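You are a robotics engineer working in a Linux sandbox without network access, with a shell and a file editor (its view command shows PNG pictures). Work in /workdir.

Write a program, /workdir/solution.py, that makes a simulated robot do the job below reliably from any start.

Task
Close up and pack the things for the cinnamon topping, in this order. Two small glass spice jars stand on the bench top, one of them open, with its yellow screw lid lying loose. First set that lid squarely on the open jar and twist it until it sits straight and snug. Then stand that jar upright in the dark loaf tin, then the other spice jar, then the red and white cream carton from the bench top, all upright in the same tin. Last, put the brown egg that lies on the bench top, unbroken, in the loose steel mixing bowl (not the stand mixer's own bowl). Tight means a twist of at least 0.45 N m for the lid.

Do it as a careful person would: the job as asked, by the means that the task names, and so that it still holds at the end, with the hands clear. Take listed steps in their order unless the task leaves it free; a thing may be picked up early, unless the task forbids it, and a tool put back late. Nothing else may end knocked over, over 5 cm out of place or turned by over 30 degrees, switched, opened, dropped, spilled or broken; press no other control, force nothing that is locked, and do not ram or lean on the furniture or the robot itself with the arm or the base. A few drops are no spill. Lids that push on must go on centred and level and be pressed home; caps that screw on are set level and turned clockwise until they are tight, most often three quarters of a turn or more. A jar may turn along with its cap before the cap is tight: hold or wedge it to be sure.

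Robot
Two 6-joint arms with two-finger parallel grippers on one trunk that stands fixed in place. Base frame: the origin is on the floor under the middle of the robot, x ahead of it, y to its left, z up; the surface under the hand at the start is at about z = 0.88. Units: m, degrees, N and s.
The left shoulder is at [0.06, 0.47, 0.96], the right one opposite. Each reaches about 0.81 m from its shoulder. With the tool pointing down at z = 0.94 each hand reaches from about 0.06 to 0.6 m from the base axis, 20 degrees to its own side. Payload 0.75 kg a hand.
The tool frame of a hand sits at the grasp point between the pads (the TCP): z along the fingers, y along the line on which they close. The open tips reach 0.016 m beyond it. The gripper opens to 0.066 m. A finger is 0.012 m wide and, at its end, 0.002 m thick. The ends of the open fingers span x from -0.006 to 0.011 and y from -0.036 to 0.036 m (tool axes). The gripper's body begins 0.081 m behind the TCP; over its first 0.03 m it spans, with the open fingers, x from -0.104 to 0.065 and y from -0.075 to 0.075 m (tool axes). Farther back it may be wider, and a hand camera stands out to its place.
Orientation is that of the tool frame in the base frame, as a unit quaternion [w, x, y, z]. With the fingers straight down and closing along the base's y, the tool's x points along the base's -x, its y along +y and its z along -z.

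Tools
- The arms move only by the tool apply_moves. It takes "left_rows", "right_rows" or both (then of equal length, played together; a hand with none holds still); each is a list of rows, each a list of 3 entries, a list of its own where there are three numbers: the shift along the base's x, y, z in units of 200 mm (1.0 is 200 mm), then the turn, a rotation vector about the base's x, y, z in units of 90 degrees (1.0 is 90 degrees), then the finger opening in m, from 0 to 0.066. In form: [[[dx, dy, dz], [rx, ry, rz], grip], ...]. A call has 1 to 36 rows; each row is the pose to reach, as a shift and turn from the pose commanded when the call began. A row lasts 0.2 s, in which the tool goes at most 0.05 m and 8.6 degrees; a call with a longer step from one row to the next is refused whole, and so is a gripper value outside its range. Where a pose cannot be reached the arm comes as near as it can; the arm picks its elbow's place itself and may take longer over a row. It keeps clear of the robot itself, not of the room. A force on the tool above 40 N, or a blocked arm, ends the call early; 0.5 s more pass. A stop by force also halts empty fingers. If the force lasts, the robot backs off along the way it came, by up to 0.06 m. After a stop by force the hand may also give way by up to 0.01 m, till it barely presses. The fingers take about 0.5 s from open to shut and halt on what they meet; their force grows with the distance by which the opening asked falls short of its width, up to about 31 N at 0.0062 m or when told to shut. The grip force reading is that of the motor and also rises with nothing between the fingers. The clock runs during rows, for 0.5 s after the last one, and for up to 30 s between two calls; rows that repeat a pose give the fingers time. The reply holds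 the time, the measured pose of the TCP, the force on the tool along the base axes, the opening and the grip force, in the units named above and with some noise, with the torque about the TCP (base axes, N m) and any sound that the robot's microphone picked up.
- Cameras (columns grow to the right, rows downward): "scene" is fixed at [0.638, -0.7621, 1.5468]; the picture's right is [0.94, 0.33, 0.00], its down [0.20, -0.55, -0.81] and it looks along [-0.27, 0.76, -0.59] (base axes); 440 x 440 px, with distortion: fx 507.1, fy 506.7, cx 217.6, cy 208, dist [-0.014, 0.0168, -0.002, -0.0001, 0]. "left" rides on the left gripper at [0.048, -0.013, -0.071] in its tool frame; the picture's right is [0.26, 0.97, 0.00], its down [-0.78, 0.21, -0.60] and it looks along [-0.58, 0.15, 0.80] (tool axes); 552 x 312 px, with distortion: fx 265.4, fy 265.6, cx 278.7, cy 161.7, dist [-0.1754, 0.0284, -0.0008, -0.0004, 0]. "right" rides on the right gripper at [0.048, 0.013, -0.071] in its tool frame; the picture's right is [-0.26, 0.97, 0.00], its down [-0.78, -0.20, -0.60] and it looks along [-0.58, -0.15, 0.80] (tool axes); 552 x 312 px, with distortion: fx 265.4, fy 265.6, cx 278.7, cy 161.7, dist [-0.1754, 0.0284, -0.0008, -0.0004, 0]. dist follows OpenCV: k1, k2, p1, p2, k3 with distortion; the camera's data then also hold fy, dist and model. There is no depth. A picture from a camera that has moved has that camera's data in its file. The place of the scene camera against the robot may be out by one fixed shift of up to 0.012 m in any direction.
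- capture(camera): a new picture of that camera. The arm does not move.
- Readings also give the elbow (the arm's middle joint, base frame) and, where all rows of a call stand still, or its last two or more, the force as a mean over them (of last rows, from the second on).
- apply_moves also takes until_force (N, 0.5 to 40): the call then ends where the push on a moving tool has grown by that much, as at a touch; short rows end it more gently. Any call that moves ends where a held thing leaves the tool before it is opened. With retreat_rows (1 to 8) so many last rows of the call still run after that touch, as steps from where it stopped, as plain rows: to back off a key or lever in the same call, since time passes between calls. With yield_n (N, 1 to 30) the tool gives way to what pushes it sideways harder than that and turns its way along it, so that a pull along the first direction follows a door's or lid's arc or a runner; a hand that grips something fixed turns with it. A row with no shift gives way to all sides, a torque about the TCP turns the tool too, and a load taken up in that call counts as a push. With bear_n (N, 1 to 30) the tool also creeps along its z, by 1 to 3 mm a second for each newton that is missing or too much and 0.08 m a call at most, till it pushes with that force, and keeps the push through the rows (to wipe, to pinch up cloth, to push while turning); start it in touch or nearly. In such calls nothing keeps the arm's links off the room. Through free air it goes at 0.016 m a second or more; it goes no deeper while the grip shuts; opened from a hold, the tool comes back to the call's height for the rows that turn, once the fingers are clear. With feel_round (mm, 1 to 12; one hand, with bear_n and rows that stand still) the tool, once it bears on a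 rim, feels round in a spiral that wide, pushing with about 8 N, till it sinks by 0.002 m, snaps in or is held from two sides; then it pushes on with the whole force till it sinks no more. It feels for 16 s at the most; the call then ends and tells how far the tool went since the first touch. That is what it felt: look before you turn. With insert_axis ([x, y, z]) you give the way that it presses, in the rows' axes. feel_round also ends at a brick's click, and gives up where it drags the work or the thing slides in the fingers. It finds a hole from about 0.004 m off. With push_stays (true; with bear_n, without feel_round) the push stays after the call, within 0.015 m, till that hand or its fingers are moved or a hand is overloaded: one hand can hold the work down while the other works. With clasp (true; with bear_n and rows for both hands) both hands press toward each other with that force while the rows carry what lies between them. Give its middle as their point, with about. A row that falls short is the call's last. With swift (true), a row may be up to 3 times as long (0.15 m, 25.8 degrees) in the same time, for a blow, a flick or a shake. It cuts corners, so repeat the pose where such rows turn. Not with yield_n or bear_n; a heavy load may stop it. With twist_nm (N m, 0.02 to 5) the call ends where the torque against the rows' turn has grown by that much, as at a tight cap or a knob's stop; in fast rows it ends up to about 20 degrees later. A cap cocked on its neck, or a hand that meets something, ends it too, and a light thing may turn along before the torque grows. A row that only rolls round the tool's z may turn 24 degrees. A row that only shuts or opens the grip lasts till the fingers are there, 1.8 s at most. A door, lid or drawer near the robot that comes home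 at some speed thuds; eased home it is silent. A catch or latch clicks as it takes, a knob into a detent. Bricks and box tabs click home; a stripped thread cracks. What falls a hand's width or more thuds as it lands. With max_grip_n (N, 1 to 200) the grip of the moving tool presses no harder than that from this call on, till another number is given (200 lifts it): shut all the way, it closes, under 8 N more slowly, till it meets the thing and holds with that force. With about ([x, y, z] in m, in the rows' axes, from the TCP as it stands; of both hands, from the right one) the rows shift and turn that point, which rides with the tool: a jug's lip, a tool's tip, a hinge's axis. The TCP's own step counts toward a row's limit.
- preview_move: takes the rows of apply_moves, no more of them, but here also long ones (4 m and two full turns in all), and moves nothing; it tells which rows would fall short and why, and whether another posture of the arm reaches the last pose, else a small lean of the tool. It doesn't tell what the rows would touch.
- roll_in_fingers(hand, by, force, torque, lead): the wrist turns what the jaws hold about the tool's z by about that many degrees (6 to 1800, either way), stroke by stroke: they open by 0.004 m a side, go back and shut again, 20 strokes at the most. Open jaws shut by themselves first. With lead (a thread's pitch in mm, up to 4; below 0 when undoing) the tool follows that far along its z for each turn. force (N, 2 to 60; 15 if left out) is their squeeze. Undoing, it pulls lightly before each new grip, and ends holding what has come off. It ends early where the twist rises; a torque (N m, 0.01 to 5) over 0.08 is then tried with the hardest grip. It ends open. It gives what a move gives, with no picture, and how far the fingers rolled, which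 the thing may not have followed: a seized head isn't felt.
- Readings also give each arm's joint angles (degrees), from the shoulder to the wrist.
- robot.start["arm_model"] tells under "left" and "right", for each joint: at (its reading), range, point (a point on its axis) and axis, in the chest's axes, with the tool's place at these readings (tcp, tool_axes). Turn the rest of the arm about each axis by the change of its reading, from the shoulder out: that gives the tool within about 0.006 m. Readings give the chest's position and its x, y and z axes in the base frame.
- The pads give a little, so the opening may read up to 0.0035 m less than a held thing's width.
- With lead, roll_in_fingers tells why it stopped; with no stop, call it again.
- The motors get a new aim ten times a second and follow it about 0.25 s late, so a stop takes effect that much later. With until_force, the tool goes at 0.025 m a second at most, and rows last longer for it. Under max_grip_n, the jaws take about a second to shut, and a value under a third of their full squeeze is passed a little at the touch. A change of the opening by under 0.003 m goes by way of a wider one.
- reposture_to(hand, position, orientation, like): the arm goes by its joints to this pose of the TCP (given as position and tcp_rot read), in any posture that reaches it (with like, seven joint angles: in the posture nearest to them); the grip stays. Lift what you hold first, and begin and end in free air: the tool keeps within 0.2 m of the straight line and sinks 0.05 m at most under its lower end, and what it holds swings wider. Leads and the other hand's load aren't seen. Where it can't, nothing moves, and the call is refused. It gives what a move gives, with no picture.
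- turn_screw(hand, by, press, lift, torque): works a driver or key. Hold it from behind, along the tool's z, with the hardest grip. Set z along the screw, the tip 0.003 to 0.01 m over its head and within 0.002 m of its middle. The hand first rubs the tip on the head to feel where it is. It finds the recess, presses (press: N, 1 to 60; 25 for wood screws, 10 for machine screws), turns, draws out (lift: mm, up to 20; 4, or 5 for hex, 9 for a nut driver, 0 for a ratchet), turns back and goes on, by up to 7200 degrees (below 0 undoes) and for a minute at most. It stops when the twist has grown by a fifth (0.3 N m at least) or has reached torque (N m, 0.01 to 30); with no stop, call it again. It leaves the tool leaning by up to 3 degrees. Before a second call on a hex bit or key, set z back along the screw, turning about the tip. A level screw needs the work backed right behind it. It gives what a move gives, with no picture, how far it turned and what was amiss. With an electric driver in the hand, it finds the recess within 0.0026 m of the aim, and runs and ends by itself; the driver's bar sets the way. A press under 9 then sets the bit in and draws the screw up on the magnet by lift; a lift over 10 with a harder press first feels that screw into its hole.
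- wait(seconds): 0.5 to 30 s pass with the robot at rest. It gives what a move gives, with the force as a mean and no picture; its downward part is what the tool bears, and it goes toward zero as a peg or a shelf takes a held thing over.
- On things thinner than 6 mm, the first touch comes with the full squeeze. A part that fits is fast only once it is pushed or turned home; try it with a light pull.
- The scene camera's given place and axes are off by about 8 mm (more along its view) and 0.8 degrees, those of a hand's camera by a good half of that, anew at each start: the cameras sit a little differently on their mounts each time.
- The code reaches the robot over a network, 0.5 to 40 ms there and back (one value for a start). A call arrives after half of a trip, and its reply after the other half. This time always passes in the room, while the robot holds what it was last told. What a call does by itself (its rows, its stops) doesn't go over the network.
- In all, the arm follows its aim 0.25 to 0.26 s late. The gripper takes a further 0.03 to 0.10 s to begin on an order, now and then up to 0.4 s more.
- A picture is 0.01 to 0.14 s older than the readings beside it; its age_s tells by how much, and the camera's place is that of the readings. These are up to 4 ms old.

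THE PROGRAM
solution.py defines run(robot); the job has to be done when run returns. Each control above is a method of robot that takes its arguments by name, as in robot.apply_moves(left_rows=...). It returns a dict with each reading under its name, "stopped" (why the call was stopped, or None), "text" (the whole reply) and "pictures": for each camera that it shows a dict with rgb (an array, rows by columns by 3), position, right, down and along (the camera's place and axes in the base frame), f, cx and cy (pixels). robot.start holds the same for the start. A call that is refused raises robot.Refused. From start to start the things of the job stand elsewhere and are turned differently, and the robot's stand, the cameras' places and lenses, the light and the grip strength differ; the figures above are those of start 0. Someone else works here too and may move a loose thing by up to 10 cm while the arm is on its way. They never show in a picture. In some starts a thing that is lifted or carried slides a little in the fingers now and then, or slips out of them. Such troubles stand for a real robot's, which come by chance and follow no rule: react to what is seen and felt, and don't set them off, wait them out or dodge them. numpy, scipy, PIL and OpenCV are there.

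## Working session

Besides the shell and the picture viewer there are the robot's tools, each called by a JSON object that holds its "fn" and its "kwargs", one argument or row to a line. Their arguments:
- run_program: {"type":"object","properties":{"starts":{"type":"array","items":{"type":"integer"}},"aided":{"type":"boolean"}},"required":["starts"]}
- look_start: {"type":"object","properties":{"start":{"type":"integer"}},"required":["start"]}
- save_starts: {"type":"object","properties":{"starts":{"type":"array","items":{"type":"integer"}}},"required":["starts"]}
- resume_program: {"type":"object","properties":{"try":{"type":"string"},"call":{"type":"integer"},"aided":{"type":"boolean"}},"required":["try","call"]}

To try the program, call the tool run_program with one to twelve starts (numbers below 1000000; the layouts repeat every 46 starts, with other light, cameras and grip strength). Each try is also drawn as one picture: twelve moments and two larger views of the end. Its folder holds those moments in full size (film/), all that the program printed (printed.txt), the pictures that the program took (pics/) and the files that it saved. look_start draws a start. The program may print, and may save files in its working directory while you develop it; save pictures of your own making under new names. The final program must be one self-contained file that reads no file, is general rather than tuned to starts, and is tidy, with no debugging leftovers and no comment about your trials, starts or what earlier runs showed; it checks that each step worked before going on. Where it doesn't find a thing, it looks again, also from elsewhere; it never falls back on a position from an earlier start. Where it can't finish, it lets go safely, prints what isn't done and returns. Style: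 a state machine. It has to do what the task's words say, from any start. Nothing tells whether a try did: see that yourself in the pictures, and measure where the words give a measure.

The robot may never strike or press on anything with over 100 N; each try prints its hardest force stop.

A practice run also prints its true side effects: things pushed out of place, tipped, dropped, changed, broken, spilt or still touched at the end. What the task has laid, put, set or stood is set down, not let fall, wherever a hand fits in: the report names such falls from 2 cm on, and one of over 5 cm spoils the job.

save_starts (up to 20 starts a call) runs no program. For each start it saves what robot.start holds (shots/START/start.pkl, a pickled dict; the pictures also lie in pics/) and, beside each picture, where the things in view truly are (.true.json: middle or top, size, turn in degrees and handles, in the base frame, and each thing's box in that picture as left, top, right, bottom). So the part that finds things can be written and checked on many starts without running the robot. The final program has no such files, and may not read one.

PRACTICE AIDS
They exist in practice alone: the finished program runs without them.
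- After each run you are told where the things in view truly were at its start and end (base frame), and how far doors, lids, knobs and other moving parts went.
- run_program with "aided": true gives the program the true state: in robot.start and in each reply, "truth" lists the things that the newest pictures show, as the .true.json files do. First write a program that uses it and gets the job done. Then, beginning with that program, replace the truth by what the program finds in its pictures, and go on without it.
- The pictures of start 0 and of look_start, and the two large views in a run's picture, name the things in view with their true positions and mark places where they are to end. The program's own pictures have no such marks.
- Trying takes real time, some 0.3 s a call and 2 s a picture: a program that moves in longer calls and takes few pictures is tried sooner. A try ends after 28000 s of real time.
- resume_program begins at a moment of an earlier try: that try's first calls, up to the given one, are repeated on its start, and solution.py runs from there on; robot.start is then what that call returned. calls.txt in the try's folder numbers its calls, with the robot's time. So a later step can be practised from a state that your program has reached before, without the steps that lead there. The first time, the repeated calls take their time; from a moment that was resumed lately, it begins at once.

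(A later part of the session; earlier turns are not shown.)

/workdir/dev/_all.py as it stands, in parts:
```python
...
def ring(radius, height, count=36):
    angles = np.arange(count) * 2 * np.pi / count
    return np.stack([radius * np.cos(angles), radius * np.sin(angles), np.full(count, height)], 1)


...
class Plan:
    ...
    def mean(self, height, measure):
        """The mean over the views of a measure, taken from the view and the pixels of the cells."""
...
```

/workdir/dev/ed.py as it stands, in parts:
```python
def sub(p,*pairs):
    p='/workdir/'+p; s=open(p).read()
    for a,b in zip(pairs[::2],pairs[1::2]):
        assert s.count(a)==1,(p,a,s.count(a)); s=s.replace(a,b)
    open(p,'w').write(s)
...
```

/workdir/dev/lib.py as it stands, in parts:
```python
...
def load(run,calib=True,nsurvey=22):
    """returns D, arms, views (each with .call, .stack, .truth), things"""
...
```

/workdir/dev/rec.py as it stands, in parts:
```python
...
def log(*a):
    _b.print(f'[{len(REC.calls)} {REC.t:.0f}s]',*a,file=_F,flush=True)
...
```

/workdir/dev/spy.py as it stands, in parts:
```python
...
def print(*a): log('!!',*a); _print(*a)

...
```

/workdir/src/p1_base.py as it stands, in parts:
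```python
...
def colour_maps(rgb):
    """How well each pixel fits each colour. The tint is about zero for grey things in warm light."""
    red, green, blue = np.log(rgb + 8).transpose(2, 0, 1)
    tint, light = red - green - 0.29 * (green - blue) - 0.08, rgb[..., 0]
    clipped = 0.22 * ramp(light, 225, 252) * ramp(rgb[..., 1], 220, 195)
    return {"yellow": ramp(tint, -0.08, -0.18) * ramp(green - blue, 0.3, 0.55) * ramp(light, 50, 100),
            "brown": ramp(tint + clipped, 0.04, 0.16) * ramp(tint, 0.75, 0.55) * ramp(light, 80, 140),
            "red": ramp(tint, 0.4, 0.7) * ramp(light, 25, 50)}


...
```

```bash
cd /workdir && cat src/p2_calib.py src/p5_hand.py src/p7_scout.py
```

```text
# ---------------------------------------------------------------------------------------------
# Self-calibration: rays to the same spot in two pictures have to meet
# ---------------------------------------------------------------------------------------------

def find_features(view):
    grey = (255 * (cv2.cvtColor(view.rgb, cv2.COLOR_RGB2GRAY) / 255.0) ** 0.6).astype(np.uint8)
    sift = cv2.SIFT_create(900, contrastThreshold=0.02, enable_precise_upscale=True)
    spots, marks = sift.detectAndCompute(grey, (~view.finger_mask(16)).astype(np.uint8))
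    if len(spots) < 2:
        return np.zeros((0, 3)), np.zeros((0, 128), np.float32)
    return view.local_rays([spot.pt for spot in spots]), np.sqrt(marks / marks.sum(1, keepdims=True))


def ray_gaps(origin_a, rays_a, origin_b, rays_b):
    """By what angle each pair of rays fails to meet."""
    base = unit(origin_b - origin_a)
    normal_a, normal_b = np.cross(base, rays_a), np.cross(base, rays_b)
    return (normal_a * rays_b).sum(-1) / np.sqrt((normal_a ** 2).sum(-1) + (normal_b ** 2).sum(-1) + 1e-4)


def match_features(views, features, gate):
    """Pairs of like spots whose rays meet within the gate: both views' numbers and both rays."""
    found = [(np.zeros(0, int), np.zeros(0, int), np.zeros((0, 3)), np.zeros((0, 3)))]
    for i, j in itertools.combinations(range(len(views)), 2):
        (local_a, marks_a), (local_b, marks_b) = features[i], features[j]
        base = views[j].position - views[i].position
        if min(len(local_a), len(local_b)) < 2 or norm(base) < 0.02:
            continue
        rays_a, rays_b = local_a @ views[i].pose[:3, :3].T, local_b @ views[j].pose[:3, :3].T
        normals = np.cross(unit(base), rays_a)
        possible = (np.abs(normals @ rays_b.T) < gate * norm(normals)[:, None]) & (rays_a @ rays_b.T > 0.6)
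        distance = np.where(possible, 2 - 2 * marks_a @ marks_b.T, 4.0)
        best = distance.argmin(1)
        first, second = np.partition(distance, 1, axis=1)[:, :2].T
        good = (first < 0.55 * second) & (first < 0.16) & (distance.argmin(0)[best] == np.arange(len(best)))
        if good.sum() >= 5:
            found.append((np.full(good.sum(), i), np.full(good.sum(), j), local_a[good], local_b[best[good]]))
    return [np.concatenate(part) for part in zip(*found)]


def calibrate(arms, views):
    """Fit the arms' errors to the views. Returns how many pairs of spots agree with the fit."""
    features = [find_features(view) for view in views]
    spread = np.concatenate([arm.ERROR_SPREAD for arm in arms])
    pixel = 1 / views[0].lens[0, 0]

    def gaps(errors):
        for arm, part in zip(arms, np.split(errors, len(arms))):
            arm.errors = part
        for view in views:
            view.update()
        poses = np.array([view.pose for view in views])
        rays_a = np.einsum("nij,nj->ni", poses[index_a, :3, :3], local_a)
        rays_b = np.einsum("nij,nj->ni", poses[index_b, :3, :3], local_b)
        return ray_gaps(poses[index_a, :3, 3], rays_a, poses[index_b, :3, 3], rays_b) / pixel

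    errors = np.concatenate([arm.errors for arm in arms])
    for gate, scales in ((0.16, (16, 8, 5, 3, 2, 1.2, 0.8, 0.6)), (0.02, (0.8, 0.6, 0.5, 0.4, 0.4, 0.4))):
        index_a, index_b, local_a, local_b = match_features(views, features, gate)
        for scale in scales:
            misses = gaps(errors)
            slopes = np.stack([gaps(errors + 1e-3 * step) - misses for step in np.diag(spread)], 1) / 1e-3
            weights = 1 / (1 + (misses / scale) ** 2) / (2 * scale) ** 2
            normal = slopes.T @ (slopes * weights[:, None]) + np.eye(len(errors))
            errors = errors - spread * np.linalg.solve(normal, slopes.T @ (misses * weights) + errors / spread)
        misses = gaps(errors)
    for view in views:
        view.fingers = view.finger_mask(4)
    return int((np.abs(misses) < 0.7).sum())


# ---------------------------------------------------------------------------------------------
# Moving a hand
# ---------------------------------------------------------------------------------------------

# To raise an arm, the elbow goes a little with the shoulder: their friction, if opposed, reads as a large force.
RISE = np.array([0.0, -1.0, -0.05, 0.0, 0.0, 0.0])


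class Setback(Exception):
    """A step did not work as planned."""


class Hand:
    """One arm. Its soft joints sag under their own weight and stick within a dead band of their
    command, so every command leads the wanted angles by just that much."""

    COMPLIANCE = np.radians([0.0, 3.3, 1.55, 0.0, 0.0, 0.0])
    FRICTION = np.radians([0.14, 0.42, 0.2, 0.1, 0.15, 0.12])

    def __init__(self, robot, name, readings):
        self.robot, self.name, self.readings = robot, name, readings
        self.arm = Arm(name, robot.start)
        self.grip, self.load, self.grasp, self.aloft = OPEN, None, None, False
        self.aim = self.read_angles() - self.give(self.read_angles())[0]

    def read_angles(self):
        return np.radians(self.readings[self.name + "_joint angles"])[Arm.JOINTS]

    def angles(self):
        return self.arm.inverse(self.pose(), self.read_angles(), strict=False)

    def pose(self):
        return self.arm.correction(self.read_angles()) @ read_tool(self.readings, self.name)

    def width(self):
        return self.readings[self.name + "_width"]

    def look(self):
        picture = self.robot.capture(camera=self.name)["pictures"][self.name]
        return View(picture, self.arm, self.read_angles(), self.width())

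    def give(self, angles):
        """The sag and the dead band of each joint."""
        tool, axes, points = self.arm.chain(angles)
        weight_centre = 0.21 * points[2] + 0.36 * points[4] + 0.43 * apply(tool, [0.0, 0.0, -0.1])
        sag = self.COMPLIANCE * (axes * np.cross(UP, weight_centre - points)).sum(1)
        return sag, self.FRICTION + 0.52 * np.abs(sag)

    def play(self, aims, **options):
        """Command these joint angles one after another. Returns why the hand stopped, if it did."""
        poses = [self.arm.forward(self.aim)]
        for aim in aims:
            poses += between(poses[-1], self.arm.forward(aim), 0.045, 8.0)
        for first in range(0, len(poses) - 1, 36):
            steps = [difference(pose, poses[first]) for pose in poses[first + 1:first + 37]]
            rows = [[list(shift / 0.2), list(rotation / (np.pi / 2)), self.grip] for shift, rotation in steps]
            self.readings.update(self.robot.apply_moves(**{self.name + "_rows": rows}, **options))
            if self.readings["stopped"]:
                self.aim = self.read_angles()
                return self.readings["stopped"]
        self.aim = aims[-1]
        return None

    def follow(self, path, free=True, **options):
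        """Run along a path of true joint angles that begins at the present ones."""
        path = path - self.arm.errors[:6]
        sag, band = self.give(path[0])
        lead, aims = np.clip((self.aim - path[0] + sag) / band, -1, 1), []
        for before, angles in zip(path, path[1:]):
            sag, band = self.give(angles)
            lead = np.clip(lead + (angles - before) / np.radians(0.05), -1, 1)
            aims.append(angles - sag + band * lead)
        stop = self.play(aims + aims[-1:] * 2, **options)
        if free and not stop:
            self.aim = self.aim + self.angles() - self.arm.errors[:6] - path[-1]
        return stop

    def relax(self):
        """Take the command back to where the arm stands, so that it pushes on nothing."""
        angles = self.angles() - self.arm.errors[:6]
        self.play([angles - self.give(angles)[0]])

    def joint_path(self, goals, step=0.03, step_degrees=6.0, start=None):
        """Joint angles along straight lines through the goals; None if the arm cannot follow them."""
        path = [self.angles() if start is None else start]
        pose = self.arm.forward(path[0])
        for goal in goals:
            for pose in between(pose, goal, step, step_degrees):
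                angles = self.arm.inverse(pose, path[-1])
                if angles is None or np.abs(angles - path[-1])[3:].max() > 0.7:
                    return None
                path.append(angles)

    def move(self, *goals, step=0.03, step_degrees=6.0, **options):
        path = self.joint_path(goals, step, step_degrees)
        if path is None:
            raise Setback(f"the {self.name} arm cannot reach a pose")
        self.run(path, **options)

    def run(self, path, **options):
        if self.follow(path, **options):
            raise Setback(f"the {self.name} arm was stopped: {self.readings['stopped']}")

    def dip(self, level, **options):
        """Bring the tool to a level by an arc about the shoulder, which works even at full stretch."""
        angles, arm = self.angles(), self.pose()[:3, 3] - self.arm.shoulder
        rise = level - self.pose()[2, 3]
        self.run(np.linspace(angles, angles + rise / norm(arm[:2]) * RISE, int(abs(rise) / 0.012) + 3), **options)

    def settle(self, goal, tolerance, tries=2):
        """Correct the pose until it is within the tolerance."""
        for _ in range(tries):
            shift, rotation = difference(goal, self.pose())
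            if norm(shift) < tolerance and norm(rotation) < 10 * tolerance:
                break
            self.move(goal)

    def approach(self, goal, way, tolerance):
        """Go along a way to a pose, the last bit by itself, and settle there. Returns whether the way was free."""
        def still_to_go():
            return difference(goal, self.pose())[0] @ way

        if still_to_go() > 0.025:
            self.move(shifted(goal, -0.012 * way), step=0.012)
        for limit in (0.025, 0.008, 0.006, 0.006):
            if still_to_go() > limit:
                return False
            self.settle(goal, tolerance, 1)
        return True

    def set_grip(self, opening, **options):
        self.grip = opening
        return self.play([self.aim] * 2, **options)


# ---------------------------------------------------------------------------------------------
# Keeping track of the things
# ---------------------------------------------------------------------------------------------

SHAPES = {"tin": TIN, "bowl": BOWL, "carton": CARTON, "other jar": JAR, "lid": LID, "open jar": OPEN_JAR, "egg": EGG}
MIDDLE = np.array([0.42, 0.0, BENCH])

# Poses (x, y, z, heading, lean, roll) that show the whole bench and work every joint.
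TOUR = {"left": [(0.20, 0.51, 1.18, 5, 30, 75), (0.26, 0.37, 1.17, -20, 30, 85), (0.27, 0.29, 1.16, -70, -5, 0),
                 (0.21, 0.30, 1.14, -55, 35, -50), (0.34, 0.31, 1.29, -70, 40, -80), (0.45, 0.14, 1.21, -50, 35, -45),
                 (0.27, 0.18, 1.20, -30, 35, 0), (0.20, 0.07, 1.24, -50, 40, 0), (0.21, 0.07, 1.17, -50, 20, 0),
                 (0.18, 0.02, 1.10, -15, 20, -45), (0.24, 0.08, 1.18, 10, 20, 0)],
        "right": [(0.18, -0.24, 1.25, 25, 35, 80), (0.50, -0.24, 1.16, -20, 30, 35), (0.47, -0.25, 1.17, 50, 25, 85),
                  (0.47, -0.20, 1.25, 5, 40, 0), (0.43, -0.12, 1.19, 10, 35, 0), (0.42, -0.14, 1.11, -25, 5, 0),
                  (0.22, -0.05, 1.16, 10, 25, 15), (0.30, -0.18, 1.14, -15, -15, -30),
                  (0.29, -0.19, 1.13, 10, 25, -65), (0.42, -0.19, 1.18, 60, 10, -40), (0.30, -0.19, 1.24, 35, 15, 0)]}
TOUR_CHANGES = np.array([(0, 0, 0, 0, 0, 0), (0.02, -0.02, 0.02, 15, -10, 0), (0.02, 0.02, 0, -15, -5, 0)])


class Scout:
    """Moves the hands through free air and keeps the picture of the room up to date."""

    SEEN, FOUND = 0.38, 0.48

    def __init__(self, robot):
        self.readings = dict(robot.start)
        self.hands = [Hand(robot, name, self.readings) for name in HANDS]
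        self.room = Room()
        self.things = self.room.things
        self.tours, self.false_alarms, self.lost = 0, collections.Counter(), set()

    def other(self, hand):
        return self.hands[1 - self.hands.index(hand)]

    def look(self, hand):
        view, other = hand.look(), self.other(hand)
        view.other_hand = [carried(other.pose(), spheres) for spheres in (finger_spheres(other.width()), BODY_SPHERES)]
        return view

    def travel(self, hand, goal):
        spheres = loaded_spheres(self.things[hand.load].shape, hand.grasp) if hand.load else gripper_spheres(OPEN)
        path = plan_swing(self.room, hand, goal, spheres, self.other(hand), [hand.load])
        if path is None:
            raise Setback(f"the {hand.name} hand has no free way")
        hand.run(path)
        if hand.load:
            self.things[hand.load].pose = hand.pose() @ np.linalg.inv(hand.grasp)

    def park(self, hand, target=None):
        """Take a free hand out of the way, facing the target if there is one."""
        goal = lookout(hand, MIDDLE if target is None else target)
        shift, rotation = difference(goal, hand.pose())
        if not hand.load and (norm(shift) > 0.02 or (target is not None and norm(rotation) > 0.15)):
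            self.travel(hand, goal)

    def swing(self, hand, goal):
        self.park(self.other(hand))
        self.travel(hand, goal)

    def look_from(self, poses_of):
        """Pictures by each free hand from those poses, listed by the given function, that it can get to."""
        views = []
        for hand in [hand for hand in self.hands if not hand.load]:
            for pose in poses_of(hand):
                with contextlib.suppress(Setback):
                    self.swing(hand, pose)
                    views.append(self.look(hand))
            self.park(hand)
        return views

    def tour(self):
        """Pictures of the whole bench, taken from other places each time."""
        aside = TOUR_CHANGES[self.tours % len(TOUR_CHANGES)]
        self.tours += 1
        return self.look_from(lambda hand: [make_pose(row[:3], tool_axes(*row[3:])) for row in TOUR[hand.name] + aside])

    def in_view(self, name, views):
        thing, others = self.things[name], self.room.others(name)
        points = apply(thing.pose, thing.shape.skin[:, :3])
        points = points[points[:, 2] > thing.middle()[2]]
        return [view for view in views if norm(thing.middle() - view.position) < 0.75
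                and view.shows(view.project(points), view.hidden(thing, others)).mean() > 0.7]

    def refit(self, name, views, shift=0.012):
        thing = self.room.resting(name)
        degrees = 800 * shift if thing.shape.symmetry or not thing.upright() else 0.0
        rounds = (1.0, 0.3, 0.08) if shift < 0.02 else (1.0, 0.4, 0.15, 0.04)
        return fit(thing, views, bench_moves(shift, degrees, 0.003), self.room.others(name), rounds)

    def marked(self, name, views, aside=0.0):
        """How much more of a thing's colour shows where it should than round about."""
        thing = self.things[name]
        if not thing.shape.mark:
            return 0.0
        colour, height, radius = thing.shape.mark

        def share(view, size):
            pixels = view.project(apply(thing.pose, height * UP) + aside + ring(size * radius, 0.0, 12))
            shown = view.shows(pixels, view.fingers)
            return sample(view.colours[colour], pixels[None])[0] @ shown / max(shown.sum(), 4)

        return max(np.median([share(view, 0.5) - share(view, 2.4) for view in views]), 0.0)

    def confirms(self, name, views, seen, lenient=True):
        """Whether a fit near a thing's place shows it there. Each needless search for it lowers the bar."""
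        least = seen.shape.chance - 0.06 * lenient * self.false_alarms[name]
        return (seen.score + 0.3 * self.marked(name, views) > least
                and seen.score > self.refit(name, views, 0.03).score - 0.15)

    def sight(self, name, views):
        """Measure anew where a thing is, near its last place. Returns whether it is seen there."""
        seen = self.refit(name, views)
        there = self.confirms(name, views, seen)
        if there:
            self.things[name] = seen if seen.score > self.SEEN else self.things[name]
            self.lost.discard(name)
        return there

    def stays(self, name, views, lenient=True):
        """Whether the views show a thing in its place. What lies in the bowl may have rolled a little."""
        if name in self.room.within("bowl")[1:]:
            if max(self.marked(name, views, aside) for aside in [0.0, *ring(0.02, 0.0, 8)]) > 0.4:
                return True
        return self.confirms(name, views, self.refit(name, views, 0.007), lenient)

    def find(self, name, views, nearby=True):
        """Look for a thing in the views, near its last place or all over the bench. Returns whether it is found."""
        known = self.things.get(name)
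        shape = known.shape if known else SHAPES[name]
        others = self.room.others(*self.room.within(name)) if known else self.room.others()
        plan = Plan(views, self.room.bench, *((known.middle()[:2], (0.26, 0.26)) if nearby else ()))
        found = [thing for rest in shape.rests() for thing in plan.find(shape, others, rest)]
        if known:
            found.append(self.refit(name, views))
        if known and name == "lid":
            found.append(fit(Thing(LID, self.room.seat()), views, bench_moves(0.012, 0.0, 0.003)))
        least = max(self.FOUND, shape.chance + 0.05 if nearby else 0.0)
        found = [thing for thing in found if thing.score > least + (0.0 if thing.upright() else 0.1)]
        if not found:
            return False
        best = max(found, key=lambda thing: thing.score)
        if known:
            self.room.shift(name, best.pose[:3, 3] - known.pose[:3, 3])
        self.things[name] = best
        self.lost.discard(name)
        return True

    def search(self, name):
        """Look from several sides for a thing that may not be where it was. If it is not found, it is lost."""
        target = self.things[name].middle()
        views = self.look_from(lambda hand: viewpoints(self.room, hand, target) + [lookout(hand, target)])
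        showing = self.in_view(name, views)
        self.lost.add(name)
        if showing and self.stays(name, showing, lenient=False):
            self.sight(name, showing)
            self.lost.discard(name)
        else:
            self.find(name, views)
        self.false_alarms[name] += name not in self.lost and norm(self.things[name].middle() - target) < 0.012

    def spot(self, hand, name):
        """Measure a thing from where the hand is, or else search for it. Returns whether it was in its place."""
        there = self.sight(name, [self.look(hand)])
        if not there:
            self.search(name)
        return there

    def track(self, views, needed=None):
        """Check that the things in view are still in their places, and search for those that are not."""
        unseen = self.lost | {hand.load for hand in self.hands}
        for name in [name for name in self.things if name not in unseen]:
            showing = self.in_view(name, views)
            if (showing or name == needed) and not self.stays(name, showing or views):
                self.search(name)

    def track_load(self, hand, view):
        """See how the held thing sits in the fingers, in which it may have slid or turned. Returns how far it sank."""
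        tool, thing = hand.pose(), self.things[hand.load]
        thing.pose = tool @ np.linalg.inv(hand.grasp)
        x, y, z = tool[:3, :3].T
        moves = np.r_[np.c_[[0.004 * x, 0.003 * y, 0.005 * z], np.zeros((3, 3))], [np.r_[0.0, 0.0, 0.0, 0.1 * y]]]
        slides = np.arange(0.0, max(thing.top() - tool[2, 3], 0.0) + 0.016, 0.009)
        fits = [fit(Thing(thing.shape, shifted(thing.pose, -slide * UP)), [view], moves, self.room.others(hand.load),
                    (1.0, 0.5, 0.2, 0.08)) for slide in slides]
        best = max(fits, key=lambda seen: seen.score + 0.08 * (seen is fits[0]))
        if best.score > self.SEEN:
            self.things[hand.load], hand.grasp = best, np.linalg.inv(best.pose) @ tool
        return thing.middle()[2] - best.middle()[2]
```

```bash
cd /workdir/dev && cat t53.sh sv.py t53.py 2>/dev/null; cat t52.py; cat b.sh; cat ctx.sh; ls; ls ../runs | tail -30
```

```text
export OMP_NUM_THREADS=1 OPENBLAS_NUM_THREADS=1
python3 -c "import lib"; python3 t53.py 0 2 "$@" & sleep 1; python3 t53.py 1 2 "$@"; wait
python3 - <<'F'
import pickle,numpy as np
R=sum([pickle.load(open(f'cache/bench{k}.pkl','rb')) for k in (0,1)],[])
for name in dict.fromkeys(r[1] for r in R):
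    L=[r for r in R if r[1]==name]; f=lambda r:f'{r[0]}:{r[2]:.2f}/{r[3]:.2f}'
    print(name,'median',round(float(np.median([r[2] for r in L])),2),'low',*map(f,sorted(L,key=lambda r:r[2])[:5]),'| false',*map(f,sorted(L,key=lambda r:-r[3])[:3]),'| yaw',*[f'{r[0]}:{r[5]:.0f}' for r in sorted([r for r in L if r[5]],key=lambda r:-abs(r[5]))[:4] if abs(r[5])>1])
F
from lib import *
TRUE={'tin':'tin','bowl':'bowl','carton':'carton','other jar':'jar2','lid':'lid','open jar':'jar1','egg':'egg'}
def survey(s):
    S=pickle.load(open(f'/workdir/dev/surv/{s}.pkl','rb')); arms={h:Arm(h,S['start']) for h in HANDS}; V=[]
    for h,e in S['errors'].items(): arms[h].errors=e
    for h,pics,rd,c in S['pics']:
        p=dict(pics[h]); p['rgb']=cv2.imdecode(p['rgb'],1)
        v=View(p,arms[h],np.radians(rd[h+'_joint angles'])[Arm.JOINTS],rd[h+'_width']); v.call=c
        o='left' if h=='right' else 'right'; tool=arms[o].correction(np.radians(rd[o+'_joint angles'])[Arm.JOINTS])@read_tool(rd,o)
        v.other_hand=[carried(tool,sp) for sp in (finger_spheres(rd[o+'_width']),BODY_SPHERES)]; V.append(v)
    return V,{n:S['truth'].get(k) for n,k in TRUE.items()}
STARTS=sorted(int(f[:-4]) for f in os.listdir('/workdir/dev/surv'))
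def true_thing(name,t): return Thing(SHAPES[name],make_pose(np.r_[t[0][:2],.88],yawed(t[1] if SHAPES[name].symmetry else 0)))
"""survey benchmark: t53.py PART NPARTS names..."""
from sv import *
cv2.setNumThreads(1)
part,parts=int(sys.argv[1]),int(sys.argv[2]); names=[n.replace('_',' ') for n in sys.argv[3:]] or list(SHAPES); R=[]
for s in STARTS[part::parts]:
    V,T=survey(s); plan=Plan(V,.88); f=f'cache/things{s}.pkl'; old=pickle.load(open(f,'rb')) if os.path.exists(f) else {}; things={}
    for name in SHAPES:
        if name in names or name not in old:
            F=plan.find(SHAPES[name],list(things.values()),np.eye(4))
            if T[name] is None: good=sorted(F,key=lambda t:-t.score)[:1]
            else: good=[t for t in F if norm(t.pose[:2,3]-T[name][0][:2])<.02]
            b=max(good,key=lambda t:t.score,default=None); bad=max([t for t in F if b is None or norm(t.pose[:2,3]-b.pose[:2,3])>.03],key=lambda t:t.score,default=None)
            R.append((s,name,b.score if b else 0,bad.score if bad else 0,(b.pose[:2,3]-T[name][0][:2]) if b and T[name] else None,b and T[name] and wrapped(bearing(b.pose[:3,0])-T[name][1],max(SHAPES[name].symmetry,1))))
            if b: old[name]=b.pose
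        if name in old: things[name]=Thing(SHAPES[name],old[name])
    pickle.dump(old,open(f,'wb'))
pickle.dump(R,open(f'cache/bench{part}.pkl','wb'))
"""tint maps round the egg"""
from sv import *
ims=[]
for s in map(int,sys.argv[1:]):
    V,T=survey(s); e=true_thing('egg',T['egg']); sel=sorted([v for v in V if v.may_show(e)],key=lambda v:norm(v.position-e.middle()))[:3]
    for v in sel:
        px=v.project(apply(e.pose,EGG.points)); c=(px.min(0)+px.max(0))/2; k=65/max((px.max(0)-px.min(0)).max()/2*2.2,12); M=np.array([[k,0,65-c[0]*k],[0,k,65-c[1]*k]])
        rgb=cv2.GaussianBlur(v.rgb.astype(np.float32),(0,0),.7); r,g,b=np.log(rgb+8).transpose(2,0,1); tint=r-g-.29*(g-b)-.08
        W=lambda a:cv2.warpAffine(a,M,(130,130))
        ims+=[label(W(bgr(v)),f'{s} {v.call}'),cv2.applyColorMap(W((255*ramp(tint,-.2,.3)).astype(np.uint8)),cv2.COLORMAP_JET),cv2.cvtColor(W((255*v.colours['brown']).astype(np.uint8)),cv2.COLOR_GRAY2BGR)]
cv2.imwrite('/workdir/m1.png',mont(ims,9))
#!/bin/bash
# b.sh: build the program with recorder and spy;  b.sh final: without
cd /workdir
if [ "$1" = final ]; then cat src/p[1-9]*.py > solution.py; else cat src/p[1-9]*.py dev/rec.py dev/spy.py $1 > solution.py; fi
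python3 -c "import solution" && python3 -m pyflakes solution.py 2>/dev/null | head
#!/bin/bash
# ctx.sh RUN PATTERN BEFORE AFTER [nth]: compact log lines round the nth match
f=$(ls -d /workdir/runs/$1* | head -1)/out.txt; n=$(grep -n "$2" $f | sed -n "${5:-1}p" | cut -d: -f1)
sed -n "$((n>$3?n-$3:1)),$((n+$4))p" $f | sed -E 's/^\[([0-9]+) [0-9]+s\] +/\1 /; s/ real [0-9]+s//; s/  +/ /g; s/\[ /[/g; s/ \]/]/g; s/\. / /g; s/\.\]/]/g; s/ \(the readings.*//; s/; the commanded.*//' | cut -c1-150
_all.py
_res.py
b.sh
base0.py
bowls.pkl
bx.sh
cache
ctx.sh
design.py
e1.py
ed.py
err_004_start0.pkl
err_004_start3.pkl
err_004_start7.pkl
exp
fitm.py
fitm2.py
full.py
geo.py
inj1.py
inj2.py
inj3.py
lag.py
lay.py
lays.py
lib.py
like.pkl
m1.png
m2.png
mksurv.py
mlog.py
montage.py
moved.py
notes.py
plot.py
pose_004_start0.pkl
pose_004_start3.pkl
pose_004_start7.pkl
rec.py
resume.py
sfm.py
show.py
spy.py
stays.pkl
surv
sv.py
t10.py
t11.py
t12.py
t13.py
t14.py
t15.py
t16.py
t17.py
t18.py
t19.py
t2.py
t20.py
t21.py
t22.py
t23.py
t24.py
t25.py
t26.py
t27.py
t28.py
t29.py
t3.py
t30.py
t31.py
t32.py
t33.py
t4.py
t40.py
t41.py
t42.py
t43.py
t44.py
t45.py
t46.py
t47.py
t48.py
t49.py
t5.py
t50.py
t51.py
t52.py
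t53.py
t53.sh
t54.py
t55.py
t6.py
t7.py
t8.py
t9.py
t_cal.py
t_ik.py
v1.py
v21
v23_src
v25_src
v30_src
x1.py
x_torque.py
026_start29
026_start30
026_start31
027_start25
027_start26
027_start27
028_start1
028_start11
028_start14
028_start20
028_start28
028_start3
028_start5
028_start9
029_start28
029_start5
030_start28
030_start5
031_start32
031_start33
031_start46
031_start48
031_start50
031_start52
031_start53
031_start56
031_start58
031_start62
031_start65
031_start71
```

```bash
cd /workdir/dev && cat > t56.py <<'F'
import numpy as np
A=np.load('cache/eggpx.npy'); print(A.shape)
rgb=A[:,:3]; lab=A[:,-2]; st=A[:,-1]
def ramp(v,a,b): return np.clip((v-a)/(b-a),0,1)
r,g,b=np.log(rgb+8).T; tint=r-g-.29*(g-b)-.08; L=rgb[:,0]
def ev(name,m):
    e=np.array([m[(lab==1)&(st==s)].mean() for s in np.unique(st)]); ring=np.array([m[(lab==0)&(st==s)].mean() for s in np.unique(st)]); o=np.array([m[(lab==2)&(st==s)].mean() for s in np.unique(st)])
    d=e-ring; print(f'{name:40s} egg {e.mean():.2f} min {e.min():.2f} ring {ring.mean():.3f} max {ring.max():.2f} other {o.mean():.3f} max {o.max():.2f} diff low', np.round(np.sort(d)[:4],2))
gate=ramp(tint,.75,.55)*ramp(L,80,140)
clipped=.22*ramp(L,225,252)*ramp(rgb[:,1],220,195)
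ev('old',ramp(tint+clipped,.04,.16)*gate)
for k in (.1,.14,.18):
  for lo,hi in ((140,240),(160,250)):
    for c in (0,.08,.14):
        ev(f'k{k} {lo} {hi} c{c}',ramp(tint+k*ramp(L,lo,hi)+c*ramp(L,235,252)*ramp(rgb[:,1],225,200),.06,.16)*gate)
F
python3 t56.py
```

```text
(115050, 8)
old                                      egg 0.83 min 0.26 ring 0.046 max 0.20 other 0.043 max 0.12 diff low [0.26 0.3  0.37 0.39]
k0.1 140 240 c0                          egg 0.78 min 0.37 ring 0.032 max 0.15 other 0.037 max 0.10 diff low [0.29 0.33 0.37 0.42]
k0.1 140 240 c0.08                       egg 0.86 min 0.38 ring 0.032 max 0.15 other 0.037 max 0.10 diff low [0.38 0.4  0.42 0.43]
k0.1 140 240 c0.14                       egg 0.89 min 0.38 ring 0.033 max 0.19 other 0.038 max 0.11 diff low [0.38 0.42 0.42 0.47]
k0.1 160 250 c0                          egg 0.76 min 0.34 ring 0.031 max 0.14 other 0.035 max 0.08 diff low [0.3  0.34 0.34 0.38]
k0.1 160 250 c0.08                       egg 0.85 min 0.34 ring 0.031 max 0.14 other 0.036 max 0.09 diff low [0.34 0.38 0.41 0.43]
k0.1 160 250 c0.14                       egg 0.88 min 0.34 ring 0.032 max 0.18 other 0.036 max 0.10 diff low [0.34 0.38 0.43 0.48]
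k0.14 140 240 c0                         egg 0.85 min 0.50 ring 0.033 max 0.16 other 0.039 max 0.12 diff low [0.33 0.39 0.49 0.5 ]
k0.14 140 240 c0.08                      egg 0.91 min 0.51 ring 0.034 max 0.20 other 0.041 max 0.13 diff low [0.42 0.49 0.49 0.51]
k0.14 140 240 c0.14                      egg 0.92 min 0.51 ring 0.036 max 0.25 other 0.043 max 0.15 diff low [0.41 0.49 0.52 0.52]
k0.14 160 250 c0                         egg 0.84 min 0.43 ring 0.031 max 0.14 other 0.036 max 0.10 diff low [0.36 0.4  0.43 0.43]
k0.14 160 250 c0.08                      egg 0.89 min 0.44 ring 0.032 max 0.17 other 0.037 max 0.11 diff low [0.43 0.44 0.44 0.5 ]
k0.14 160 250 c0.14                      egg 0.91 min 0.44 ring 0.034 max 0.22 other 0.039 max 0.12 diff low [0.43 0.43 0.44 0.53]
k0.18 140 240 c0                         egg 0.91 min 0.57 ring 0.039 max 0.21 other 0.051 max 0.17 diff low [0.37 0.48 0.59 0.64]
k0.18 140 240 c0.08                      egg 0.93 min 0.60 ring 0.042 max 0.27 other 0.054 max 0.19 diff low [0.39 0.54 0.59 0.71]
k0.18 140 240 c0.14                      egg 0.94 min 0.60 ring 0.045 max 0.31 other 0.057 max 0.20 diff low [0.39 0.54 0.59 0.71]
k0.18 160 250 c0                         egg 0.89 min 0.50 ring 0.034 max 0.16 other 0.043 max 0.12 diff low [0.41 0.49 0.5  0.57]
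k0.18 160 250 c0.08                      egg 0.92 min 0.50 ring 0.037 max 0.23 other 0.045 max 0.14 diff low [0.44 0.49 0.56 0.59]
k0.18 160 250 c0.14                      egg 0.93 min 0.50 ring 0.040 max 0.27 other 0.048 max 0.16 diff low [0.43 0.49 0.57 0.6 ]
```

```bash
cd /workdir && python3 - <<'F'
import sys; sys.path.insert(0,'dev')
from ed import *
sub('src/p1_base.py','''    """How well each pixel fits each colour. The tint is about zero for grey things in warm light."""''','''    """How well each pixel fits each colour. The tint is about zero for grey things; bright light bleaches it."""''',
'''    clipped = 0.22 * ramp(light, 225, 252) * ramp(rgb[..., 1], 220, 195)
''','''    bleached = 0.17 * ramp(light, 145, 245) + 0.08 * ramp(light, 235, 252) * ramp(rgb[..., 1], 225, 200)
''','''ramp(tint + clipped, 0.04, 0.16)''','''ramp(tint + bleached, 0.06, 0.16)''')
F
cd dev && time bash t53.sh egg open_jar
```

```text
open jar median 0.69 low 6:0.56/0.34 52:0.57/0.34 24:0.60/0.41 32:0.62/0.37 71:0.62/0.33 | false 13:0.71/0.47 50:0.67/0.42 58:0.70/0.42 | yaw
egg median 0.75 low 65:0.44/0.28 52:0.51/0.29 19:0.52/0.30 6:0.55/0.27 21:0.61/0.31 | false 11:0.78/0.31 21:0.61/0.31 71:0.73/0.31 | yaw 1:118 65:-116 27:-114 19:-114
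real	1m15.353s
user	2m24.432s
sys	0m0.499s
```

```bash
cd /workdir && grep -n "Setback\|STATE\|state" runs/031_start46/out.txt | head -60 | cut -c1-170; ls runs/031_start46; cat dev/spy.py | head -60
```

```text
26:[59 144s] !! Setback in carry: the open jar has slid in the fingers
63:[102 235s] !! Setback in choose: there is no way to move the lid
70:[106 238s] !! Setback in choose: there is no way to move the lid
76:[109 238s] !! Setback in choose: there is no way to move the lid
82:[112 238s] !! Setback in choose: there is no way to move the lid
88:[115 238s] !! Setback in choose: there is no way to move the lid
94:[118 238s] !! Setback in choose: there is no way to move the lid
100:[121 238s] !! Setback in choose: there is no way to move the lid
106:[124 238s] !! Setback in choose: there is no way to move the lid
calls.txt
film
film.png
log.pkl
out.txt
pics
printed.txt
solution.py


# ======== development spy (not part of the final program) ========
import time as _time
_NAMES={id(v):k for k,v in list(globals().items()) if isinstance(v,Shape)}
def _snap(job): return {n:(_NAMES[id(t.shape)],t.pose.copy(),float(t.score)) for n,t in job.things.items()}
def _fmt(t): return f"{t.pose[:3,3].round(4)} tilt{np.degrees(np.arccos(np.clip(t.pose[2,2],-1,1))):.0f} s{t.score:.2f}"
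_last=[None]; _fit=fit
def fit(*a,**k):
    _last[0]=_fit(*a,**k); return _last[0]
_look=Hand.look
def _lk(self):
    v=_look(self); v.call=len(REC.calls); _truth(); return v
Hand.look=_lk
_TR={}
def _truth():
    for t in REC.truth or []:
        if 'centre' not in t or t['name'] not in ('lid','spice jar','single cream carton','egg','loaf tin','steel mixing bowl'): continue
        c=np.array(t['centre']+[t.get('tilt',0)/1000]); L=_TR.setdefault(t['name']+str(t['size'][0]),[])
        if not L or min(norm(c-o) for o in L)>.0025:
            if len(REC.calls)>50: log('      truth',t['name'],t['centre'],t.get('yaw'),t.get('tilt'))
            L.append(c)
def _wrap(cls,n,after=None,before=None):
    f=getattr(cls,n)
    def g(self,*a,**k):
        b=before(self,*a,**k) if before else None
        r=f(self,*a,**k)
        if after: after(self,r,b,*a,**k)
        return r
    g.__name__=n; setattr(cls,n,g)
def _note(job,kind,name,views,thing):
    REC.notes.append(dict(kind=kind,name=name,call=len(REC.calls),views=[v.call for v in views],shape=_NAMES[id(thing.shape)],pose=thing.pose.copy(),score=float(thing.score),things=_snap(job),bench=job.room.bench,edge=job.room.edge,errors={h.name:h.arm.errors for h in job.hands}))
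def _state(n):
    def b(self):
        log('==',n,self.errand.name if self.errand else '',f'real {_time.time()-_T0:.0f}s')
        if n=='pick':
            t=self.transfer; a=self.things[self.errand.name].pose@t.grasp
            log('   plan',t.hand.name,f'cost {t.cost:.1f} lean {np.degrees(np.arccos(np.clip(-a[2,2],-1,1))):.0f} h {t.grasp[2,3]:.3f} q',np.degrees(t.hand.arm.postures(a)[0]).round(0),'goal',None if t.goal is None else t.goal[:3,3])
        if n=='choose': REC.saves[len(REC.calls)]=_save(self)
        if n=='choose' and 'survey' not in _TR:
            _TR['survey']=[]; log('   bench',self.room.bench,'edge',self.room.edge)
    _wrap(Job,n,before=b)
_T0=_time.time()
for _n in [n for n,f in vars(Job).items() if n in 'survey seek review choose pick carry set_down slide carry_egg hold_jar tighten release_jar recover give_up find_neck'.split()+globals().get('_MORE',[])]: _state(_n)
def _sight(self,r,b,name,views,*a,**k):
    s=_TR['sight'][0]; log('   sight',name,[v.call for v in views][-6:],'d',((s.pose-b)[:3,3]*1000).round(1),_fmt(s),'' if r else 'NOT SEEN'); _note(self,'sight',name,views,s)
_wrap(Scout,'sight',_sight,lambda self,name,*a,**k:self.things[name].pose.copy())
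def _find(self,r,b,name,views,*a,**k):
    log('   find',name,len(views),_fmt(self.things[name]) if r else 'NOT FOUND')
    if r: _note(self,'find',name,views,self.things[name])
_wrap(Scout,'find',_find)
def _refit(self,r,b,name,views,shift=0.012):
    if shift==0.007: _TR['stay']=[r]
    if shift==0.012: _TR['stay']=[]; _TR['sight']=[r]
    if shift==0.03 and _TR['stay']:
        s=_TR['stay'][0]; _note(self,'track',name,views,s)
        if name==self.errand.name or name==self.errand.destination or s.score<.45 or r.score>s.score+.08: log('   track',name,[v.call for v in views],'d',((s.pose-self.things[name].pose)[:3,3]*1000).round(0),f'{s.score:.2f} wide',((r.pose-self.things[name].pose)[:3,3]*1000).round(0),f'{r.score:.2f}')
_wrap(Scout,'refit',_refit)
_wrap(Scout,'search',before=lambda self,name,*a:log('   SEARCH',name,*a))
_wrap(Scout,'stays',lambda self,r,b,name,views,**k:(not r or k) and log('   stays',name,r,[v.call for v in views],f"{_TR['stay'][0].score:.2f}" if _TR.get('stay') else '','mark',round(float(self.marked(name,views)),2)))
```

```bash
cd /workdir/dev && python3 t52.py 65 52 19 && cd .. && sed -n 1,64p runs/031_start46/out.txt | sed -E 's/^\[([0-9]+) [0-9]+s\] +/\1 /; s/ real [0-9]+s//; s/  +/ /g' | cut -c1-160
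```

```text
0 == survey 
47 find tin 22 [0.4109 0.0175 0.8819] tilt0 s0.74
47 find bowl 22 [ 0.6546 -0.2835 0.8822] tilt0 s0.65
47 find carton 22 [0.4302 0.3538 0.8825] tilt0 s0.82
47 find other jar 22 [0.294 0.1876 0.8808] tilt0 s0.75
47 find lid 22 [ 0.3039 -0.1219 0.8805] tilt0 s0.72
47 find open jar 22 [ 0.3941 -0.1683 0.881 ] tilt0 s0.71
47 find egg 22 [ 0.2782 -0.3246 0.8808] tilt0 s0.61
47 == choose 
47 bench 0.8810010733836942 edge 0.246
47 == pick open jar
47 plan right cost 7.0 lean 15 h 0.055 q [ 42. 12. 100. 1. 53. -4.] goal [ 0.29 -0.03 0.881]
50 sight open jar [50] d [-1.6 -1. 1.2] [ 0.3925 -0.1693 0.8822] tilt0 s0.61 
51 r [ 0.3912 -0.1698 0.9508] err [0.9 1.7 2. ] 0.2 F [2. 1. 7.] w 0.0632 
52 r [ 0.3928 -0.1688 0.9363] err [ 0.3 0.4 -0.9] 0.3 F [2. 3. 7.] w 0.0632 
53 grip r 0.0 w 0.0417 33.2 [ 0.393 -0.1691 0.9361] 
54 r [ 0.3933 -0.1687 0.9663] err [-0.9 -0.4 -3.7] 0.9 F [ 1. 1. -11.] w 0.0417 
54 == carry open jar
55 truth spice jar [0.4, -0.166, 0.96] 113.0 1
55 load open jar [55] w 0.0417 slid(tool) [0.2 0.4 1.9] [-0. -0.1 -0. ] [ 0.3923 -0.1689 0.9105] tilt1 s0.65 sank 2
57 r [ 0.2911 -0.0308 0.9696] err [ 0.5 -0.8 3.3] 0.8 F [-10. -18. -5.] w 0.039 
58 truth spice jar [0.299, -0.024, 0.93] 136.0 0
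58 truth lid [0.34, -0.035, 0.889] -155.0 0
58 load open jar [58] w 0.039 slid(tool) [ 4.5 0.2 31.5] [-0. 0.1 -0. ] [ 0.2931 -0.0268 0.8822] tilt1 s0.62 sank 32
59 r [ 0.2929 -0.0267 0.9696] err [ 1.9 4.1 15.1] 1.9 F [ 6. 11. 22.] w 0.0386 press 
59 !! Setback in carry: the open jar has slid in the fingers
59 == recover open jar
61 grip r 0.0526 w 0.0526 0.1 [ 0.2918 -0.027 0.97 ] 
62 r [ 0.2909 -0.0269 1.0449] err [-0.9 0.2 -0.1] 0.4 F [ 0. -1. -10.] w 0.0526 
62 == review open jar
63 truth spice jar [0.3, -0.019, 0.93] 136.0 0
64 r [ 0.2703 -0.3801 1.1706] err [ 0.3 -0.1 0.6] 0.3 F [11. 2. 9.] w 0.0526 
66 sight open jar [63, 65] d [-0.5 0.3 2.3] [ 0.2953 -0.0193 0.884 ] tilt3 s0.57 
66 stays lid False [66] 0.02 mark 0.0
66 SEARCH lid
67 l [0.206 0.1515 1.1754] err [ 1.4 -1.7 1.8] 0.3 F [-2. 4. -0.] w 0.0659 
69 l [0.2684 0.3809 1.1671] err [-1.6 0.8 -2.8] 0.4 F [11. -1. 7.] w 0.0659 
71 r [ 0.2407 -0.1451 1.1392] err [ 0.7 0.7 -0.5] 0.3 F [ -7. -16. -14.] w 0.0526 
73 r [ 0.2771 -0.1844 1.14 ] err [ 1.4 -0.5 0.3] 0.4 F [10. 16. 11.] w 0.0526 
75 r [ 0.3258 -0.1848 1.14 ] err [-2. 1. 0.2] 0.2 F [-14. -13. -14.] w 0.0526 
77 r [ 0.2696 -0.3804 1.1706] err [-0.4 -0.4 0.6] 0.3 F [10. 2. 12.] w 0.0526 
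78 stays lid False [72, 74, 76, 78] 0.02 mark 0.0
78 find lid 6 NOT FOUND
78 track open jar [63, 65] d [-0. -0. 0.] 0.58 wide [ 1. 1. -1.] 0.53
78 == choose open jar
78 == seek open jar
79 l [0.2199 0.4898 1.1998] err [-0.1 -0.2 -0.2] 0.7 F [ 4. 4. -8.] w 0.0659 
81 l [0.2799 0.3501 1.1918] err [-0.1 0.1 1.8] 0.5 F [ -5. 7. -10.] w 0.0659 
83 l [0.2309 0.2796 1.1593] err [ 0.9 -0.4 -0.8] 0.3 F [ 8. -6. 11.] w 0.0659 
85 l [0.3607 0.289 1.3096] err [ 0.7 -1. -0.4] 0.3 F [-13. 4. -24.] w 0.0659 
87 l [0.2881 0.161 1.2203] err [-1.8 1. 0.3] 0.5 F [ 9. -16. 15.] w 0.0659 
89 l [0.2205 0.0503 1.2601] err [0.5 0.3 0.1] 0.4 F [ -3. 20. -20.] w 0.0659 
91 l [0.2302 0.0492 1.1902] err [ 0.2 -0.8 0.2] 0.9 F [-1. -3. 5.] w 0.0659 
93 l [0.1998 0.0005 1.119 ] err [-0.2 0.5 -1. ] 0.8 F [-4. 17. -8.] w 0.0659 
95 l [0.2711 0.3805 1.1709] err [1.1 0.4 0.9] 0.8 F [ 8. -2. 11.] w 0.0659 
96 r [ 0.2005 -0.2607 1.2694] err [ 0.5 -0.7 -0.6] 0.2 F [ -2. -9. -18.] w 0.0526 
98 r [ 0.2402 -0.0685 1.1796] err [ 0.2 1.5 -0.4] 0.3 F [ -7. -21. -20.] w 0.0526 
100 r [ 0.3094 -0.2115 1.1496] err [-0.6 -1.5 -0.4] 0.2 F [11. 14. 11.] w 0.0526 
102 r [ 0.2714 -0.38 1.1708] err [1.4 0. 0.9] 0.5 F [10. 2. 11.] w 0.0526 
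102 track open jar [82, 92, 94, 99] d [-2. -1. -3.] 0.57 wide [-2. -1. -2.] 0.51
102 find lid 11 [ 0.3341 -0.0371 0.8803] tilt0 s0.50
102 == choose open jar
102 !! Setback in choose: there is no way to move the lid
102 == recover lid
```

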